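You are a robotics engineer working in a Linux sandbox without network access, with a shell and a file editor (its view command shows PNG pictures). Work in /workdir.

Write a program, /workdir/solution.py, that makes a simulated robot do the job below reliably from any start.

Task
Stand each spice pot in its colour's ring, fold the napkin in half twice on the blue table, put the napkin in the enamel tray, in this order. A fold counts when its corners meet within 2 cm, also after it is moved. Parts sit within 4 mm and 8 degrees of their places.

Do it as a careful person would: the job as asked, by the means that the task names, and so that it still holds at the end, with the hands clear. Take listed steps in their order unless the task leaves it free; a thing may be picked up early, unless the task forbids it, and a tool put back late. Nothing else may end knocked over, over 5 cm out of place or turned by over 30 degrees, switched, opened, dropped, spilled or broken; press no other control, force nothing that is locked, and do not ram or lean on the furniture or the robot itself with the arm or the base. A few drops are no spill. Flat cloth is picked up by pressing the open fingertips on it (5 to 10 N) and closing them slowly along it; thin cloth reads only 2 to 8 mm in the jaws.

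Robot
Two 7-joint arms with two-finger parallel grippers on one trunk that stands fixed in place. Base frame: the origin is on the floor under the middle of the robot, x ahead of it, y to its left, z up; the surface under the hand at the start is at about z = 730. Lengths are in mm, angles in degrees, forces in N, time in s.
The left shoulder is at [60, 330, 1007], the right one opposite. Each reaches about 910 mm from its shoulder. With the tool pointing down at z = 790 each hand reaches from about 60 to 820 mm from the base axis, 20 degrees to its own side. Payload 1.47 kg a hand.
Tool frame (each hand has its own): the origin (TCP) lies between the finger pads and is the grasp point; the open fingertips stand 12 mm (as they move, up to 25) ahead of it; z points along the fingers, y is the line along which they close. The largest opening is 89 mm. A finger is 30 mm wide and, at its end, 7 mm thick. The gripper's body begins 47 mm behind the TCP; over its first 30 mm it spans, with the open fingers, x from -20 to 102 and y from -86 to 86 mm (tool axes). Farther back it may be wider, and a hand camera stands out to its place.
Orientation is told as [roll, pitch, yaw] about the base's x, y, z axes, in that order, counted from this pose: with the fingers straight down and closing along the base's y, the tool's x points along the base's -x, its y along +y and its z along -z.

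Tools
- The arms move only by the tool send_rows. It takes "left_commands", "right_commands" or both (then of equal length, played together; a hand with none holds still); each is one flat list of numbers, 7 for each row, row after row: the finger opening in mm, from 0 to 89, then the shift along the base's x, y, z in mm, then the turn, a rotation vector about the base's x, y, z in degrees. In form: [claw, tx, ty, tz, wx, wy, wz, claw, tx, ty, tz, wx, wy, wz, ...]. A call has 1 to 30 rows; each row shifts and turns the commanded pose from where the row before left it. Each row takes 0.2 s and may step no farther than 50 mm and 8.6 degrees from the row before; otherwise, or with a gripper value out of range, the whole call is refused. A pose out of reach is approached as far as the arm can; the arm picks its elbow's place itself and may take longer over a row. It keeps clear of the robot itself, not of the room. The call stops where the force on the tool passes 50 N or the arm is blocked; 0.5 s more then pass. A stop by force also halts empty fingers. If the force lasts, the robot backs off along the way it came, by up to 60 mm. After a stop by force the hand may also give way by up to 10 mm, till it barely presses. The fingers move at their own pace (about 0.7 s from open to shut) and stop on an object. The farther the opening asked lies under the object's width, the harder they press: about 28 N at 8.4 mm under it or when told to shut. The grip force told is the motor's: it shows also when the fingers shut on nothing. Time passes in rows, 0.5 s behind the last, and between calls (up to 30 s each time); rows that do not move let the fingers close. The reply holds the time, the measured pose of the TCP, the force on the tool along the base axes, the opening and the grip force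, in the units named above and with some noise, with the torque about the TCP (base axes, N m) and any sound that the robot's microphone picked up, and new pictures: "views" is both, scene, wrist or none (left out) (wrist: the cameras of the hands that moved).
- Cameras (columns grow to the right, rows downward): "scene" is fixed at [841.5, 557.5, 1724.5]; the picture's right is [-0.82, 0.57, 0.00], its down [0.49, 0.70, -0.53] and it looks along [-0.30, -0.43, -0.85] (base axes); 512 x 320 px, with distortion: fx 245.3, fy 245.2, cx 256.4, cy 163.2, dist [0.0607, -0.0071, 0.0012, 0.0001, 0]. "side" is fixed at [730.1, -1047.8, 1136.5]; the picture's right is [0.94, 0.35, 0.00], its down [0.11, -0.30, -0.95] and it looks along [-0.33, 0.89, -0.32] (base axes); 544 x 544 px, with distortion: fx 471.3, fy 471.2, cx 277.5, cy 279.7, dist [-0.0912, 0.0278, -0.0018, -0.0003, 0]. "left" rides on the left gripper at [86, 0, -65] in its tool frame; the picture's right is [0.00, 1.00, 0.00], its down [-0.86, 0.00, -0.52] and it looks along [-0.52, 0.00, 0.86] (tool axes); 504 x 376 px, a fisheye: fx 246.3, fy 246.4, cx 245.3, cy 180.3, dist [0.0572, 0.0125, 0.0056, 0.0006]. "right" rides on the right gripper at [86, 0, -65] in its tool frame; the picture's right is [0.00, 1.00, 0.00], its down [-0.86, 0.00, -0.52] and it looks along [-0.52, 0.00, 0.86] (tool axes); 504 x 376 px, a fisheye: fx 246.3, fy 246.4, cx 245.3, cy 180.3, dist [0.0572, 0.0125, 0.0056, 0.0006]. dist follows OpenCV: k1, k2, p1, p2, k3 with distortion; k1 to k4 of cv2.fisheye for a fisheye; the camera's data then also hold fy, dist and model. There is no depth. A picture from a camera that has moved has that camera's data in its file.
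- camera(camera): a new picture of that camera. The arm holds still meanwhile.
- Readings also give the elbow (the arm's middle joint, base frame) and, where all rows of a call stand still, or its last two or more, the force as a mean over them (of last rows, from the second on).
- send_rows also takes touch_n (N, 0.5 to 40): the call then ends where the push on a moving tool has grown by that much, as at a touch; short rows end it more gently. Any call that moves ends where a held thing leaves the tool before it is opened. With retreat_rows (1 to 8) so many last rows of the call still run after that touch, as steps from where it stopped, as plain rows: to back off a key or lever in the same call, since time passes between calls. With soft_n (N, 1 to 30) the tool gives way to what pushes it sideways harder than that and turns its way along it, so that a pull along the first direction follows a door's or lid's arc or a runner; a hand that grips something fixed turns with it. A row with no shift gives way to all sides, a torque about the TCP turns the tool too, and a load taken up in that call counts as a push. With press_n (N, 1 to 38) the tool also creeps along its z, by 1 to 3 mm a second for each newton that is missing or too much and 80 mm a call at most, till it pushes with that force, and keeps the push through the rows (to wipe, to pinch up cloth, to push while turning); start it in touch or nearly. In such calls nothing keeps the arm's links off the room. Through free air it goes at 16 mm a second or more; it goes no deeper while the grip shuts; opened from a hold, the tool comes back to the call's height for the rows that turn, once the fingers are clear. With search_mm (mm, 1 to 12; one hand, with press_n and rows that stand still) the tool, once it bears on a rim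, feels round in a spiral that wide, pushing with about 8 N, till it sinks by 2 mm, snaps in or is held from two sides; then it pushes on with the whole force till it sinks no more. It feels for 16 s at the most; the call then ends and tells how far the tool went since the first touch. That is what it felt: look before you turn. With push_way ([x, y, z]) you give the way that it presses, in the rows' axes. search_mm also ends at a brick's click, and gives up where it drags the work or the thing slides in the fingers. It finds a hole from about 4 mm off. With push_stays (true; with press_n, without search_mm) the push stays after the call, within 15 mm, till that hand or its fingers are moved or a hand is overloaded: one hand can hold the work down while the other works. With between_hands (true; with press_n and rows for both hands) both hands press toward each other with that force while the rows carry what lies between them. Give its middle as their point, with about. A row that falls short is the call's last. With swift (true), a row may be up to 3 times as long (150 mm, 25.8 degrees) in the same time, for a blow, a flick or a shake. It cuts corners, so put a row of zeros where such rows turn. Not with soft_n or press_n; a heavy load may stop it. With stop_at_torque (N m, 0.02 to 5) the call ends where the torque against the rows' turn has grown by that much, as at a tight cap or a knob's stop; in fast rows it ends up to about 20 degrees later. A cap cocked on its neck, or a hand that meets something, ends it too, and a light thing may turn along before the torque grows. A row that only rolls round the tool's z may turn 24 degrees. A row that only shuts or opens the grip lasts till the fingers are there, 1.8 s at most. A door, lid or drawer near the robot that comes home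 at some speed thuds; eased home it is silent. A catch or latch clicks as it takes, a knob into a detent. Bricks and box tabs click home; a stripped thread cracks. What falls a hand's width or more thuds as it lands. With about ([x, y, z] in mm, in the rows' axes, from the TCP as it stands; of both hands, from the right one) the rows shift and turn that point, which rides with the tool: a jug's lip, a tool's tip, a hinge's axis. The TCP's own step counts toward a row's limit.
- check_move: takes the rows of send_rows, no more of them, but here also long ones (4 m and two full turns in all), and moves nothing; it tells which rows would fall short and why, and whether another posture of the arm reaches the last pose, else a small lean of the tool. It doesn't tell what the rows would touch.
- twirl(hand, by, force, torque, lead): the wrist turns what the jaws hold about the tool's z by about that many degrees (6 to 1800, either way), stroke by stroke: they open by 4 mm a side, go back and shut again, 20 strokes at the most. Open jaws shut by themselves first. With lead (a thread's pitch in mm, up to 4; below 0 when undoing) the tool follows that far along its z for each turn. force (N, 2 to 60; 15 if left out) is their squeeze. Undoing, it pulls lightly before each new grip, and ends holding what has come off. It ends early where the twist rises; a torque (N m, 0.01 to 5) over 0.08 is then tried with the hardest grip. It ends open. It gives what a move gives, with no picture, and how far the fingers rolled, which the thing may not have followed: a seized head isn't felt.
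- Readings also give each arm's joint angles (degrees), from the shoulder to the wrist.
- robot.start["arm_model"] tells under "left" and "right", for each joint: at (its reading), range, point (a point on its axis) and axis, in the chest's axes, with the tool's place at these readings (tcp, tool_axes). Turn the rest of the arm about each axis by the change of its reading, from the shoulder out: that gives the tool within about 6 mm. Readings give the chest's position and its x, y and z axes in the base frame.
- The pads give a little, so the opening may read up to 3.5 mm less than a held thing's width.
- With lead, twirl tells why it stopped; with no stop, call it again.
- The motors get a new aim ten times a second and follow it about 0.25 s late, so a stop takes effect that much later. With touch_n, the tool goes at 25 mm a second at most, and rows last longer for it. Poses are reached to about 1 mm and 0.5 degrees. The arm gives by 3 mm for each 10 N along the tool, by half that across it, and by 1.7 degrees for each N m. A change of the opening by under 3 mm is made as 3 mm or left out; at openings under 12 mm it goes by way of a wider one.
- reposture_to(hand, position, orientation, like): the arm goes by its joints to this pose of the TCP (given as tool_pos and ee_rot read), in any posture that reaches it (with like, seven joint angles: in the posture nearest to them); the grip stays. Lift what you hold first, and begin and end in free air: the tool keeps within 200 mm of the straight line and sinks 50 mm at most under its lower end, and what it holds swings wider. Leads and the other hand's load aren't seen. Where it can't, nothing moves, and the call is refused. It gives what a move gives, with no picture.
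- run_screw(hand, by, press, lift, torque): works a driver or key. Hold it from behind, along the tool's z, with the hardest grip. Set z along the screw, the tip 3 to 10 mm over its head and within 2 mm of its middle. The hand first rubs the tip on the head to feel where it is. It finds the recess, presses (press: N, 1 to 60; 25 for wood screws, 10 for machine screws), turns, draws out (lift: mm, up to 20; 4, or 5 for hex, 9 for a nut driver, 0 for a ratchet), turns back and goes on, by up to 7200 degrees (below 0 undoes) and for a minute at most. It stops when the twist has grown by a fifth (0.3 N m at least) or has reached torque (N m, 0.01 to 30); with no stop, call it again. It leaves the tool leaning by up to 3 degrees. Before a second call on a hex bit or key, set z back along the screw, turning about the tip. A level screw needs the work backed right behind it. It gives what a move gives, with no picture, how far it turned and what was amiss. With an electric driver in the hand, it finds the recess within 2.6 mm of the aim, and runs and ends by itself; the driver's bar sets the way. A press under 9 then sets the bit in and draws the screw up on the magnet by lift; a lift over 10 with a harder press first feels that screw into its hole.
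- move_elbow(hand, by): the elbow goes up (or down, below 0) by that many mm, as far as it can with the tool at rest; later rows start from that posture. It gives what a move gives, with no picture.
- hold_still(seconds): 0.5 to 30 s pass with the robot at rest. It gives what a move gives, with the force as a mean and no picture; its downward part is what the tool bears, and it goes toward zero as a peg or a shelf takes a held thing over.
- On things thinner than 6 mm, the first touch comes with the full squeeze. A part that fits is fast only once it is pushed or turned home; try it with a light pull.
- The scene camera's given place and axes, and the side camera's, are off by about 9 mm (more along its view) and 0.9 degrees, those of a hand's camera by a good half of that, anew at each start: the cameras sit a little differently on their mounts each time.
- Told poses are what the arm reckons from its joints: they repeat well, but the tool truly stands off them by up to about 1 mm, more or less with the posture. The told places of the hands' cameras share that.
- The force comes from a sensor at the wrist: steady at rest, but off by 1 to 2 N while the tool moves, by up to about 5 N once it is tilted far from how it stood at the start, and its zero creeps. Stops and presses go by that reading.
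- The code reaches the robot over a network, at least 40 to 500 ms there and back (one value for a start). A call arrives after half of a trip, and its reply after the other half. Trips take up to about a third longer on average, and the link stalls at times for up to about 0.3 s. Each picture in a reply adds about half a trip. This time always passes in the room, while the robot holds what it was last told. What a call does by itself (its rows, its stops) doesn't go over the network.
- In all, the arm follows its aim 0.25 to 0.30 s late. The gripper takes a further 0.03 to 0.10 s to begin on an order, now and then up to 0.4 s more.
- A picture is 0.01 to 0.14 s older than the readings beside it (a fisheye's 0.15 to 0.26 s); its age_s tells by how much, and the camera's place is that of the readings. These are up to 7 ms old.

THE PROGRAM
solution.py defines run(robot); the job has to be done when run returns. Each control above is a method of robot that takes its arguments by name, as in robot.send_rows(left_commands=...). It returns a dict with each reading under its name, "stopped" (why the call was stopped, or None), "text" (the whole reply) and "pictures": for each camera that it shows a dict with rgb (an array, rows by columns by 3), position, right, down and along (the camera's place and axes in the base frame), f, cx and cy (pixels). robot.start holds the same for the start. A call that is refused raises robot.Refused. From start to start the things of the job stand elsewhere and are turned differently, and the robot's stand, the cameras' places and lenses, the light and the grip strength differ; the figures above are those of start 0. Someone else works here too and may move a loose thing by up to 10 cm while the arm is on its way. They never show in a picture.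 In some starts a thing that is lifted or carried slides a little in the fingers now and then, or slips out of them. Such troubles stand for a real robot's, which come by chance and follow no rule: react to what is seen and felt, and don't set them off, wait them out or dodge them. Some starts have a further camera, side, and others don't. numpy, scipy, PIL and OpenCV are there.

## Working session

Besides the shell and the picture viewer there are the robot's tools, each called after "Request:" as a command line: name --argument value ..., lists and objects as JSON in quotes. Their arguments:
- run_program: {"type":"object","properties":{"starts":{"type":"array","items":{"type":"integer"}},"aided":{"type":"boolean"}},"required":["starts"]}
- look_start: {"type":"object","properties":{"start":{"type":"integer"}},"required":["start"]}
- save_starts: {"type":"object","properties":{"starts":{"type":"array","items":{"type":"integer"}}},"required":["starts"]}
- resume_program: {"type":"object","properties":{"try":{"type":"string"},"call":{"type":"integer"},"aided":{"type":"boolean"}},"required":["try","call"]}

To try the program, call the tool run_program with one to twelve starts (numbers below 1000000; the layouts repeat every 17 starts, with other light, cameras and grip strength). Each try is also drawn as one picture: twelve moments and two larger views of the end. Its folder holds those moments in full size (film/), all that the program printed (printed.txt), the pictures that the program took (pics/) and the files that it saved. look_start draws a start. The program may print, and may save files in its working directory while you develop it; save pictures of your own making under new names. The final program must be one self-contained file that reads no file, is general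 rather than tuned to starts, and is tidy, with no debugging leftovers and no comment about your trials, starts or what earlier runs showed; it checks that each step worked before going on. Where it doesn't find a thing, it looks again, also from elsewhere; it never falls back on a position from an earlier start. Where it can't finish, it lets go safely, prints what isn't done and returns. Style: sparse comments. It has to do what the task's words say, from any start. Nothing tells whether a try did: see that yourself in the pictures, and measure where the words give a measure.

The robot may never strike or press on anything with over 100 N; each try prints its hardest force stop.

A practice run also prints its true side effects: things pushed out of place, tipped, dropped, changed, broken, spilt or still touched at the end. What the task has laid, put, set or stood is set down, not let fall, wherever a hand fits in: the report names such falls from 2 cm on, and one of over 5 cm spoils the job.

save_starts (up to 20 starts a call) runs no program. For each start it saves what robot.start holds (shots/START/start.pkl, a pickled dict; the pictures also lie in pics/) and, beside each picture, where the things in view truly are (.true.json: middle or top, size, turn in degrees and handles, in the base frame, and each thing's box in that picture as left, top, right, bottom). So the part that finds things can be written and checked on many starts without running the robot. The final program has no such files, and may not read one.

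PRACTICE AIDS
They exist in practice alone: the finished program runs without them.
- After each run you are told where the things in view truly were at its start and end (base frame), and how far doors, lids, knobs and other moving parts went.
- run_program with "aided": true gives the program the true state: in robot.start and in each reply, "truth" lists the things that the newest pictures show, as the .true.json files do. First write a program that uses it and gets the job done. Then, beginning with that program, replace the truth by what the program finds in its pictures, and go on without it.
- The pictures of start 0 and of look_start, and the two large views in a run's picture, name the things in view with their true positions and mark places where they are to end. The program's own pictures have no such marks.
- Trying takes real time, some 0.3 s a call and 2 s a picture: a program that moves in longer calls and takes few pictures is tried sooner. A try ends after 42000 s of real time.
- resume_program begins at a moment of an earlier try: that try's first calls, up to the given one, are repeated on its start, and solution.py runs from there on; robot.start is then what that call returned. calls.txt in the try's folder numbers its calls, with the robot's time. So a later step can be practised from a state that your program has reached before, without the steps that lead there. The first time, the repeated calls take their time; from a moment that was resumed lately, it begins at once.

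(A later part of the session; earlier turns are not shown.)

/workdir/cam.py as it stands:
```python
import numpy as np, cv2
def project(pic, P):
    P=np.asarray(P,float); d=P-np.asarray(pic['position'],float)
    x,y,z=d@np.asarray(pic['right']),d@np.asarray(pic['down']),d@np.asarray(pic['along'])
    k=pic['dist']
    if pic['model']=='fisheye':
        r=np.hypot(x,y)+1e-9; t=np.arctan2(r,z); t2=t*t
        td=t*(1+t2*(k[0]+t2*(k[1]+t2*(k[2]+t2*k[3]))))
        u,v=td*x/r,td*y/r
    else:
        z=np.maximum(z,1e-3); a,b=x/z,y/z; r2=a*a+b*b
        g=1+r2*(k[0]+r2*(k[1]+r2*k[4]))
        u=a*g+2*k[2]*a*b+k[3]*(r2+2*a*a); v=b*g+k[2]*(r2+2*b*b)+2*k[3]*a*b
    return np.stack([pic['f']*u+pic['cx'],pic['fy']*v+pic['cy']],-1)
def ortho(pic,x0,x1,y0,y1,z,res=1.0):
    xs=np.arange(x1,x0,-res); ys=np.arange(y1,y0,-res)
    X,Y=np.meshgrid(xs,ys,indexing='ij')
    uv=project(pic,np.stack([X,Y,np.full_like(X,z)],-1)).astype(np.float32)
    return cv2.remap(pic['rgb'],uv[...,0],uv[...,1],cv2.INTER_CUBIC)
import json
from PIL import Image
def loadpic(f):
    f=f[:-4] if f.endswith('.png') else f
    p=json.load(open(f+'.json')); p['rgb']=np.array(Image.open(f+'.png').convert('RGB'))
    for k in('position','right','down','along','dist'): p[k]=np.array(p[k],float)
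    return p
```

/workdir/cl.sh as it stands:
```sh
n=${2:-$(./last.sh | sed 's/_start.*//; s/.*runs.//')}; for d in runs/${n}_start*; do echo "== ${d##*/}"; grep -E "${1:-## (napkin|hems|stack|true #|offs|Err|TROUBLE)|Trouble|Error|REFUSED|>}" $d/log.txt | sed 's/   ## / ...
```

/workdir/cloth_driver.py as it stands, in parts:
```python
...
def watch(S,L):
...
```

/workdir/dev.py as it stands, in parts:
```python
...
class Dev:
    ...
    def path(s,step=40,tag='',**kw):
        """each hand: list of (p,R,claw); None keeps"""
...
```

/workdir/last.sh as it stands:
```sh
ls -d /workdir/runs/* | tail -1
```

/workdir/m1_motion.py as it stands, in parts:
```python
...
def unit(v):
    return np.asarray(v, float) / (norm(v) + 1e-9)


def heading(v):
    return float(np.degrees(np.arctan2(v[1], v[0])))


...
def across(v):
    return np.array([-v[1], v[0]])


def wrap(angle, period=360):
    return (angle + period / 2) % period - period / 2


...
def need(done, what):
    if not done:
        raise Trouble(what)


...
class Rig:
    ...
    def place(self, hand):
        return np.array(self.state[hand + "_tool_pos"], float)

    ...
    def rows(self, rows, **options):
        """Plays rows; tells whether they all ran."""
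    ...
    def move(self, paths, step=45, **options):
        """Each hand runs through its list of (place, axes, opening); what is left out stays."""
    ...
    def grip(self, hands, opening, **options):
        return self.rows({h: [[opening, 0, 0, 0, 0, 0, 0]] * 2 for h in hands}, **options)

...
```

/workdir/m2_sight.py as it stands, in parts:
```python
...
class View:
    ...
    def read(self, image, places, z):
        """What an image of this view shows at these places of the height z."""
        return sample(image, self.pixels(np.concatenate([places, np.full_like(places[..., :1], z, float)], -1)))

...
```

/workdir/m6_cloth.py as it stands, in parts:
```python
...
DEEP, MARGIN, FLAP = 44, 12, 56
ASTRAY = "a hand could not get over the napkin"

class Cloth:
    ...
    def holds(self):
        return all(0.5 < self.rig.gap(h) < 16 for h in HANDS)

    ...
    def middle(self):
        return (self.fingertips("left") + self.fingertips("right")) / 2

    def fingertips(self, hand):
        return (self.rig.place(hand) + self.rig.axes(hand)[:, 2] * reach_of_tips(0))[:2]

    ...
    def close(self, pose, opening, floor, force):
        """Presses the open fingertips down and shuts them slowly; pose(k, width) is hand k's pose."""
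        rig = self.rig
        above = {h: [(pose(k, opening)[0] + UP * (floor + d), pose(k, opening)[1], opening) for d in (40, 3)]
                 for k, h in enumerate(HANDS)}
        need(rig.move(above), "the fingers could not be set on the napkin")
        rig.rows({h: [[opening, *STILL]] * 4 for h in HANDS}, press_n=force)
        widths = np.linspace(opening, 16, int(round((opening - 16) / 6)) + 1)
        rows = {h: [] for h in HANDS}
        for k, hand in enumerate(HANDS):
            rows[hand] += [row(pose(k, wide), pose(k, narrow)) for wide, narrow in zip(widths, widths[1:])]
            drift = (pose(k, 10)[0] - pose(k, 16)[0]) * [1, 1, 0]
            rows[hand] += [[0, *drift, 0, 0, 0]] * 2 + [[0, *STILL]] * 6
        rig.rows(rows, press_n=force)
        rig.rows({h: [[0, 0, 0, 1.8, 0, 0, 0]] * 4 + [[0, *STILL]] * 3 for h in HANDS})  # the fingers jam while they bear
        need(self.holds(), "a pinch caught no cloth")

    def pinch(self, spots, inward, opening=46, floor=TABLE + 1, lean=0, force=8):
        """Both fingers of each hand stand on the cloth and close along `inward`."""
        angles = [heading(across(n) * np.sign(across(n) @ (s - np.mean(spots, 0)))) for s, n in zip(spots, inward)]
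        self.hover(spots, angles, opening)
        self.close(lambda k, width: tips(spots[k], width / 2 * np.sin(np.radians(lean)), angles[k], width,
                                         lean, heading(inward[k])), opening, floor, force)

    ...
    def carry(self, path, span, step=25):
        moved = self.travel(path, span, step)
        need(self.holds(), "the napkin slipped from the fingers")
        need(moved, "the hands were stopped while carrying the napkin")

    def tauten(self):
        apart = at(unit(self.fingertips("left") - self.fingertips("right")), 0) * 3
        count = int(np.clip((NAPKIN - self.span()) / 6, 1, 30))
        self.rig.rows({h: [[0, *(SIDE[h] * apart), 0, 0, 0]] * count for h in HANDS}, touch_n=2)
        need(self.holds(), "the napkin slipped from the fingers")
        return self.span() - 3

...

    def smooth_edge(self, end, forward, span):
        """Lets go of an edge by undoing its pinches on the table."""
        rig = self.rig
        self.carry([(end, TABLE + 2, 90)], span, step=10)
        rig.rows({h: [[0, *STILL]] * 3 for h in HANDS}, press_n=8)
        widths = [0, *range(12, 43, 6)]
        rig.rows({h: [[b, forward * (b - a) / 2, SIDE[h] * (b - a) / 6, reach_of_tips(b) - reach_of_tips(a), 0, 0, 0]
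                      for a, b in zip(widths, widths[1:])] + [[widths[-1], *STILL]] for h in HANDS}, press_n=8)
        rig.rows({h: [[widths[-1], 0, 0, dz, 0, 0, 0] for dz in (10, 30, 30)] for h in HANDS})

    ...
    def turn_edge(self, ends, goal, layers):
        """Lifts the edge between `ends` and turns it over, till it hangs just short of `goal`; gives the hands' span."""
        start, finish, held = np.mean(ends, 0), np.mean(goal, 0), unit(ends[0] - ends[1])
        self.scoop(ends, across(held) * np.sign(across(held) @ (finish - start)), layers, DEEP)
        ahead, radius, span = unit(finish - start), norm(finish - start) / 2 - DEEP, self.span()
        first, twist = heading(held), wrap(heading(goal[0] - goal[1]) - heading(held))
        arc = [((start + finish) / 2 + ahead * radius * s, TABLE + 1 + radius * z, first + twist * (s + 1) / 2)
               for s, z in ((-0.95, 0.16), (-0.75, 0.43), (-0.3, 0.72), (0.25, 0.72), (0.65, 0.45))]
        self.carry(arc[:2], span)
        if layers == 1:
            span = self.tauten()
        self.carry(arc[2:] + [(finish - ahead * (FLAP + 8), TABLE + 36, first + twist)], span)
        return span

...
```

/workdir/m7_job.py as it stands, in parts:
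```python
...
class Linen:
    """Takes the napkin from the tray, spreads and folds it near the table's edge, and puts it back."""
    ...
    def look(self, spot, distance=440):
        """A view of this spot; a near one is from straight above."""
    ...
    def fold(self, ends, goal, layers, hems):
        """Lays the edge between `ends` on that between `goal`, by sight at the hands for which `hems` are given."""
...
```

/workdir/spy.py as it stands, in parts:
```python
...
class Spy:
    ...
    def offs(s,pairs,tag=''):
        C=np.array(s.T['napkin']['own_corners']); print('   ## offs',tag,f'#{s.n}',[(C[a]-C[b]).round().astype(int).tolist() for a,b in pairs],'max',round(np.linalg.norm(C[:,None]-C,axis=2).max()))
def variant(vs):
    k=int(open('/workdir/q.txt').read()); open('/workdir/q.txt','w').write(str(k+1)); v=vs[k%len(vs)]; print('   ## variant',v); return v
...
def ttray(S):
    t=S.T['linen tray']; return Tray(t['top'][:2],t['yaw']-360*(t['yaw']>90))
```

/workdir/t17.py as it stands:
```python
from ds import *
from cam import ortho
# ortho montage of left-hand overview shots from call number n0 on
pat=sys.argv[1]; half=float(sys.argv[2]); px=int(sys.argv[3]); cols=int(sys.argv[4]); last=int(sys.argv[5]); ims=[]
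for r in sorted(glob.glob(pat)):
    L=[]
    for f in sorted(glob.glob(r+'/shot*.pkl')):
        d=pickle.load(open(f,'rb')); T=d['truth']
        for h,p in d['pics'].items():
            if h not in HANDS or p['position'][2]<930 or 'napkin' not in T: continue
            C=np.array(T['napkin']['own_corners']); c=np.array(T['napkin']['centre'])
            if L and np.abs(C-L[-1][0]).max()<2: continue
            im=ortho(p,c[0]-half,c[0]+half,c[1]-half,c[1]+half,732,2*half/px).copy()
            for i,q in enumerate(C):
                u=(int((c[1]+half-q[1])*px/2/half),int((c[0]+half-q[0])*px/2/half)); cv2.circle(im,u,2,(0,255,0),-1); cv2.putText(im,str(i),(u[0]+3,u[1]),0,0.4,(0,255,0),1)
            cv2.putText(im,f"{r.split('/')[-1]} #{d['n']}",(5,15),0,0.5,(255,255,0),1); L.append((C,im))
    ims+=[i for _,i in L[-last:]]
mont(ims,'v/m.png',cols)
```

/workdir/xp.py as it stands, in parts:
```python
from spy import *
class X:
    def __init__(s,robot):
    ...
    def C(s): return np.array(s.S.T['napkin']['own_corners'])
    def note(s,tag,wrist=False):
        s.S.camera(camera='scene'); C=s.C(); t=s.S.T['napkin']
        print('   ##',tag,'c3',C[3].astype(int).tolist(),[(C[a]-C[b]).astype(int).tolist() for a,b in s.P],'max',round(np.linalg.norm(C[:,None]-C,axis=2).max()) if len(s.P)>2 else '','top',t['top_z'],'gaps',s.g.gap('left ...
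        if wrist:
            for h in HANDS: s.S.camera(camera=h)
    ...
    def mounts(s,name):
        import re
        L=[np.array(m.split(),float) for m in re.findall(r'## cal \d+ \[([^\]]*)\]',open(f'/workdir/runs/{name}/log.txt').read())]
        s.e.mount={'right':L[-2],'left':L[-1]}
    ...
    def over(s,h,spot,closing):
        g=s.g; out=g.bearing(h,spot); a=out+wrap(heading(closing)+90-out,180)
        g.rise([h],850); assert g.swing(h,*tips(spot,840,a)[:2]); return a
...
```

Request:
run_program --starts '[4,9,2,6]' --aided true

```text
start 4: the program ran to its end; ended at 496 s after 245 calls; force stops 0; side effects: none; picture: runs/099_start4/film.png
truly, at the start (base frame, mm): spice stand middle [520.0, -180.0, 743.0], turned -102.0 degrees; salt pot middle [390.0, -400.0, 758.0], turned -60.0 degrees; pepper pot middle [666.0, -608.0, 758.0], turned 136.0 degrees; chilli pot middle [706.0, -662.0, 758.0], turned -178.0 degrees; turmeric pot middle [277.0, -411.0, 758.0], turned 178.0 degrees; coriander pot middle [477.0, -438.0, 758.0], turned -130.0 degrees; cumin pot middle [597.0, -519.0, 758.0], turned 158.0 degrees; ginger pot middle [571.0, -632.0, 758.0], turned -41.0 degrees; cloves pot middle [288.0, -592.0, 758.0], turned 51.0 degrees; napkin middle [491.0, 373.0, 749.0], its own corners [[404.0, 459.0, 735.0], [394.0, 251.0, 735.0], [563.0, 262.0, 735.0], [578.0, 482.0, 735.0]], 39% lying open; blue table top [640.0, -55.0, 730.0], turned -90.0 degrees; linen tray top [493.0, 372.0, 734.0], turned -86.0 degrees; yellow t-shirt middle [730.0, -47.0, 763.0], its own corners (two of the hem, then the upper outer ends) [[677.0, -126.0, 732.0], [657.0, 49.0, 735.0], [725.0, 20.0, 731.0], [733.0, -69.0, 731.0]], the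 middle of its top edge [747.0, 17.0, 732.0], 18% lying open; folded teal t-shirt middle [778.0, -362.0, 761.0], turned -89.0 degrees; folded teal t-shirt middle [789.0, -369.0, 740.0], turned -91.0 degrees; enamel tray middle [493.0, 372.0, 742.0], turned -86.0 degrees
truly, at the end (base frame, mm): spice stand middle [520.0, -180.0, 743.0], turned -102.0 degrees; salt pot middle [390.0, -400.0, 758.0], turned -60.0 degrees; pepper pot middle [666.0, -608.0, 758.0], turned 136.0 degrees; chilli pot middle [706.0, -662.0, 758.0], turned -178.0 degrees; turmeric pot middle [277.0, -411.0, 758.0], turned 178.0 degrees; coriander pot middle [477.0, -438.0, 758.0], turned -130.0 degrees; cumin pot middle [597.0, -519.0, 758.0], turned 158.0 degrees; ginger pot middle [571.0, -632.0, 758.0], turned -41.0 degrees; cloves pot middle [288.0, -592.0, 758.0], turned 51.0 degrees; napkin middle [494.0, 381.0, 737.0], its own corners [[570.0, 302.0, 739.0], [592.0, 344.0, 737.0], [599.0, 328.0, 736.0], [600.0, 323.0, 735.0]], 29% lying open; blue table top [640.0, -55.0, 730.0], turned -90.0 degrees; linen tray top [495.0, 370.0, 734.0], turned -86.0 degrees; enamel tray middle [495.0, 370.0, 742.0], turned -86.0 degrees
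truly, parts that move: door lever turns from 0 (shut) to 40 (open) degrees: -0 at the start, -0 to -0 on the way, -0 at the end

start 9: the program ran to its end; ended at 395 s after 214 calls; force stops 0; side effects: none; picture: runs/099_start9/film.png
truly, at the start (base frame, mm): spice stand middle [365.0, -83.0, 743.0], turned -75.0 degrees; salt pot middle [629.0, -449.0, 758.0], turned 20.0 degrees; pepper pot middle [495.0, -322.0, 758.0], turned -151.0 degrees; chilli pot middle [564.0, -317.0, 758.0], turned -179.0 degrees; turmeric pot middle [564.0, -450.0, 758.0], turned -147.0 degrees; coriander pot middle [709.0, -468.0, 758.0], turned 117.0 degrees; cumin pot middle [386.0, -358.0, 758.0], turned 105.0 degrees; ginger pot middle [588.0, -542.0, 758.0], turned -155.0 degrees; cloves pot middle [785.0, -541.0, 758.0], turned -26.0 degrees; napkin middle [664.0, 390.0, 749.0], its own corners [[614.0, 502.0, 735.0], [529.0, 312.0, 735.0], [691.0, 260.0, 735.0], [785.0, 460.0, 735.0]], 39% lying open; blue table top [640.0, 45.0, 730.0], turned -90.0 degrees; linen tray top [666.0, 388.0, 734.0], turned -107.0 degrees; enamel tray middle [666.0, 388.0, 742.0], turned -107.0 degrees; yellow t-shirt middle [730.0, 53.0, 763.0], its own corners (two of the hem, then the upper outer ends) [[677.0, -26.0, 732.0], [657.0, 149.0, 735.0], [725.0, 120.0, 731.0], [733.0, 31.0, 731.0]], the middle of its top edge [747.0, 117.0, 732.0], 18% lying open; folded teal t-shirt middle [778.0, -262.0, 761.0], turned -89.0 degrees; folded teal t-shirt middle [789.0, -269.0, 740.0], turned -91.0 degrees
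truly, at the end (base frame, mm): spice stand middle [364.0, -119.0, 743.0], turned -77.0 degrees; salt pot middle [629.0, -449.0, 758.0], turned 20.0 degrees; pepper pot middle [495.0, -322.0, 758.0], turned -151.0 degrees; chilli pot middle [564.0, -317.0, 758.0], turned -179.0 degrees; turmeric pot middle [564.0, -450.0, 758.0], turned -147.0 degrees; coriander pot middle [709.0, -468.0, 758.0], turned 117.0 degrees; cumin pot middle [386.0, -358.0, 758.0], turned 105.0 degrees; ginger pot middle [588.0, -542.0, 758.0], turned -155.0 degrees; cloves pot middle [785.0, -541.0, 758.0], turned -26.0 degrees; napkin middle [313.0, 153.0, 733.0], its own corners [[238.0, 326.0, 731.0], [248.0, 327.0, 738.0], [206.0, 9.0, 731.0], [231.0, 0.0, 731.0]], 52% lying open; blue table top [640.0, 45.0, 730.0], turned -90.0 degrees; linen tray top [350.0, 497.0, 734.0], turned -180.0 degrees; enamel tray middle [350.0, 497.0, 742.0], turned -180.0 degrees; yellow t-shirt middle [730.0, 53.0, 763.0], its own corners (two of the hem, then the upper outer ends) [[677.0, -26.0, 732.0], [657.0, 150.0, 735.0], [725.0, 120.0, 731.0], [733.0, 31.0, 731.0]], the middle of its top edge [747.0, 117.0, 732.0], 18% lying open

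start 2: the program ran to its end; ended at 447 s after 239 calls; force stops 0; side effects: none; picture: runs/099_start2/film.png
truly, at the start (base frame, mm): spice stand middle [514.0, -298.0, 743.0], turned 176.0 degrees; salt pot middle [367.0, -503.0, 758.0], turned -76.0 degrees; pepper pot middle [532.0, -655.0, 758.0], turned 164.0 degrees; chilli pot middle [541.0, -731.0, 758.0], turned -15.0 degrees; turmeric pot middle [614.0, -700.0, 758.0], turned -127.0 degrees; coriander pot middle [454.0, -649.0, 758.0], turned 37.0 degrees; cumin pot middle [535.0, -518.0, 758.0], turned -99.0 degrees; ginger pot middle [603.0, -558.0, 758.0], turned 146.0 degrees; cloves pot middle [541.0, -454.0, 758.0], turned 142.0 degrees; napkin middle [522.0, 131.0, 749.0], its own corners [[462.0, 237.0, 735.0], [395.0, 40.0, 735.0], [561.0, 4.0, 735.0], [635.0, 212.0, 735.0]], 39% lying open; blue table top [640.0, -155.0, 730.0], turned -90.0 degrees; linen tray top [524.0, 129.0, 734.0], turned -102.0 degrees; enamel tray middle [524.0, 129.0, 742.0], turned -102.0 degrees; yellow t-shirt middle [730.0, -147.0, 763.0], its own corners (two of the hem, then the upper outer ends) [[677.0, -226.0, 732.0], [657.0, -51.0, 735.0], [725.0, -80.0, 731.0], [733.0, -169.0, 731.0]], the middle of its top edge [747.0, -83.0, 732.0], 18% lying open; folded teal t-shirt middle [778.0, -462.0, 761.0], turned -89.0 degrees; folded teal t-shirt middle [789.0, -469.0, 740.0], turned -91.0 degrees
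truly, at the end (base frame, mm): spice stand middle [514.0, -298.0, 743.0], turned 176.0 degrees; salt pot middle [367.0, -503.0, 758.0], turned -76.0 degrees; pepper pot middle [532.0, -655.0, 758.0], turned 164.0 degrees; chilli pot middle [541.0, -731.0, 758.0], turned -15.0 degrees; turmeric pot middle [614.0, -700.0, 758.0], turned -127.0 degrees; coriander pot middle [454.0, -649.0, 758.0], turned 37.0 degrees; cumin pot middle [535.0, -518.0, 758.0], turned -99.0 degrees; ginger pot middle [603.0, -558.0, 758.0], turned 146.0 degrees; cloves pot middle [541.0, -454.0, 758.0], turned 142.0 degrees; napkin middle [520.0, 127.0, 737.0], its own corners [[576.0, 32.0, 743.0], [580.0, 46.0, 743.0], [584.0, 28.0, 737.0], [582.0, 24.0, 735.0]], 28% lying open; blue table top [640.0, -155.0, 730.0], turned -90.0 degrees; linen tray top [523.0, 128.0, 734.0], turned -102.0 degrees; enamel tray middle [523.0, 128.0, 742.0], turned -102.0 degrees; yellow t-shirt middle [730.0, -147.0, 763.0], its own corners (two of the hem, then the upper outer ends) [[677.0, -226.0, 732.0], [657.0, -51.0, 735.0], [725.0, -80.0, 731.0], [733.0, -169.0, 731.0]], the middle of its top edge [747.0, -83.0, 732.0], 18% lying open

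start 6: the program ran to its end; ended at 418 s after 225 calls; force stops 0; side effects: none; picture: runs/099_start6/film.png
truly, at the start (base frame, mm): spice stand middle [494.0, -321.0, 743.0], turned 5.0 degrees; salt pot middle [272.0, -456.0, 758.0], turned -80.0 degrees; pepper pot middle [495.0, -532.0, 758.0], turned 64.0 degrees; chilli pot middle [408.0, -513.0, 758.0], turned 58.0 degrees; turmeric pot middle [505.0, -459.0, 758.0], turned 19.0 degrees; coriander pot middle [735.0, -555.0, 758.0], turned 35.0 degrees; cumin pot middle [642.0, -549.0, 758.0], turned -63.0 degrees; ginger pot middle [464.0, -597.0, 758.0], turned 33.0 degrees; cloves pot middle [565.0, -655.0, 758.0], turned 108.0 degrees; napkin middle [565.0, 315.0, 749.0], its own corners [[544.0, 436.0, 735.0], [416.0, 271.0, 735.0], [561.0, 183.0, 735.0], [699.0, 355.0, 735.0]], 39% lying open; blue table top [640.0, -55.0, 730.0], turned -90.0 degrees; linen tray top [566.0, 313.0, 734.0], turned -121.0 degrees; enamel tray middle [566.0, 313.0, 742.0], turned -121.0 degrees
truly, at the end (base frame, mm): spice stand middle [494.0, -321.0, 743.0], turned 5.0 degrees; salt pot middle [272.0, -456.0, 758.0], turned -80.0 degrees; pepper pot middle [495.0, -532.0, 758.0], turned 64.0 degrees; chilli pot middle [408.0, -513.0, 758.0], turned 58.0 degrees; turmeric pot middle [505.0, -459.0, 758.0], turned 19.0 degrees; coriander pot middle [735.0, -555.0, 758.0], turned 35.0 degrees; cumin pot middle [642.0, -549.0, 758.0], turned -63.0 degrees; ginger pot middle [464.0, -597.0, 758.0], turned 33.0 degrees; cloves pot middle [565.0, -655.0, 758.0], turned 108.0 degrees; napkin middle [563.0, 317.0, 737.0], its own corners [[583.0, 217.0, 744.0], [615.0, 228.0, 742.0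], [600.0, 202.0, 736.0], [594.0, 199.0, 735.0]], 28% lying open; blue table top [640.0, -55.0, 730.0], turned -90.0 degrees; linen tray top [565.0, 312.0, 734.0], turned -122.0 degrees; enamel tray middle [565.0, 312.0, 742.0], turned -122.0 degrees; yellow t-shirt middle [730.0, -47.0, 763.0], its own corners (two of the hem, then the upper outer ends) [[677.0, -126.0, 732.0], [658.0, 50.0, 735.0], [725.0, 20.0, 731.0], [733.0, -69.0, 731.0]], the middle of its top edge [747.0, 17.0, 732.0], 18% lying open
truly, parts that move: door lever turns from 0 (shut) to 40 (open) degrees: -0 at the start, -0 to -0 on the way, -0 at the end
```

```bash
cd /workdir && ./cl.sh '## (lag|ltrue|stack|true #|offs|Err)|Trouble|Error|REFUSED|>'
```

```text
== 099_start2
lag left [244.9 173.4] [305.4 160.4] 38.4 0.33
ltrue #137 {0: [1,-1,1],1: [61,3,8]}
lag right [ 258.3 -167.6] [ 307.7 -156.9] 42.3 0.32
ltrue #138 {2: [50,3,10],3: [0,1,1]}
stack [227.4 176.1] [244.2 173.9] [16.8 2.3] 0.35
true #152 {0: [2,2,1],1: [22,6,11]}
stack [ 248.8 -166.6] [ 253.2 -167.5] [ 4.4 -0.9] 0.38
true #157 {2: [8,5,7],3: [3,4,1]}
offs fold_once #161 [[20,-4,10],[5,1,6]] max 338
lag right [ 249. -152.9] [ 261. -107.3] 42.4 0.32
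ltrue #172 {0: [46,3,8],1: [46,21,12],2: [2,4,6],3: [1,0,1]}
stack [ 246.5 -162.5] [ 247.8 -159.4] [1.5 3. ] 0.35
true #186 {0: [4,6,10],1: [20,6,8],2: [8,6,2],3: [4,6,1]}
offs fold_again #190 [[0,0,9],[16,1,7],[4,0,1]] max 17
stack [252. 77.4] [259.8 94.9] [ 6.8 17.9] 0.25
true #223 {0: [3,13,13],1: [17,12,13],2: [2,3,7],3: [-1,4,5]}
offs put_in #227 [[5,9,8],[19,7,8],[3,-1,2]] max 22
offs home #239 [[-6,8,8],[-2,22,8],[2,4,2]] max 23
== 099_start4
lag left [242.6 273.1] [300.9 263.6] 39.4 0.32
ltrue #143 {0: [1,0,1],1: [58,15,4]}
lag right [254.4 -65.4] [308.7 -56.9] 39.4 0.31
ltrue #144 {2: [55,14,23],3: [0,-1,1]}
stack [227.1 273.2] [240.5 266.4] [13.2 7. ] 0.37
true #158 {0: [2,2,1],1: [22,11,13]}
stack [247.6 -67.5] [254.5 -66.5] [6.9 0.9] 0.39
true #163 {2: [10,5,6],3: [3,5,1]}
offs fold_once #167 [[20,-8,12],[7,0,5]] max 334
lag right [251.2 -61.8] [261.3 -4.3] 49.7 0.32
ltrue #178 {0: [58,6,13],1: [58,37,34],2: [1,7,4],3: [1,0,1]}
stack [259.6 -67.3] [253.5 -54.3] [-5.3 13.3] 0.37
true #192 {0: [-6,11,9],1: [9,10,3],2: [-4,9,2],3: [-11,10,1]}
offs fold_again #196 [[5,1,8],[20,1,2],[7,-1,1]] max 20
 > right hand out of reach,approached as far as the arm can: row 1 (row 1: the arm would meet the other arm; short by 5.0 mm and 0.0 degrees)
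stack [288.1 242.8] [275.7 261.5] [-11.9 19.1] 0.26
true #229 {0: [-17,-56,9],1: [21,-85,7],2: [4,-88,6],3: [0,-89,5]}
offs put_in #233 [[-17,32,4],[21,4,2],[4,1,1]] max 47
offs home #245 [[-30,-21,4],[-8,21,2],[-1,5,1]] max 47
== 099_start6
lag left [246.1 201. ] [307.7 194.9] 34.2 0.35
ltrue #123 {0: [-1,-1,1],1: [62,-3,7]}
lag right [ 256.3 -133.9] [ 307.4 -120.3] 43.9 0.31
ltrue #124 {2: [56,3,15],3: [1,2,1]}
stack [223. 199.9] [240.6 198.8] [17.6 1.2] 0.36
true #138 {0: [2,0,1],1: [22,1,16]}
stack [ 248.3 -139.2] [ 255.1 -142.3] [ 6.8 -3.1] 0.39
true #143 {2: [9,4,6],3: [3,8,1]}
offs fold_once #147 [[20,-1,15],[6,-4,5]] max 337
lag right [ 248. -129.3] [262.8 -75.6] 52.1 0.27
ltrue #158 {0: [54,14,11],1: [53,28,16],2: [-1,5,5],3: [2,-1,2]}
stack [ 238. -139.] [ 251.3 -137.4] [13.4 0.4] 0.35
true #172 {0: [16,3,13],1: [31,0,7],2: [7,2,3],3: [2,8,2]}
offs fold_again #176 [[15,-4,11],[30,-5,5],[6,-5,1]] max 31
stack [237.6 98.1] [248.9 117.4] [12.2 18.7] 0.33
true #209 {0: [12,19,15],1: [36,-4,12],2: [6,-4,7],3: [1,-1,5]}
offs put_in #213 [[10,21,10],[35,-1,7],[5,-3,2]] max 36
offs home #225 [[-11,18,9],[21,29,7],[6,3,1]] max 36
== 099_start9
lag left [242.6 325.1] [299.7 320.4] 41.4 0.33
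ltrue #188 {0: [2,-1,1],1: [57,-1,6]}
lag right [253.6 -7.8] [307.6 2.9] 36.6 0.34
ltrue #189 {2: [70,0,3],3: [0,1,2]}
stack [233.8 330.8] [244.1 328.8] [10.3 2.2] 0.37
true #203 {0: [4,5,1],1: [14,4,8]}
stack [214.7 -1.1] [240.3 0.6] [25.6 1.1] 0.38
true #207 {2: [-8,10,1],3: [16,1,1]}
offs fold_once #211 [[10,1,7],[-25,9,0]] max 328
 > right hand out of reach,approached as far as the arm can: row 10 (row 10: the arm would meet the other arm; short by 28.0 mm and 0.0 degrees)
Error Traceback (most recent call last):
spy.Trouble: a hand could not get over the napkin
```

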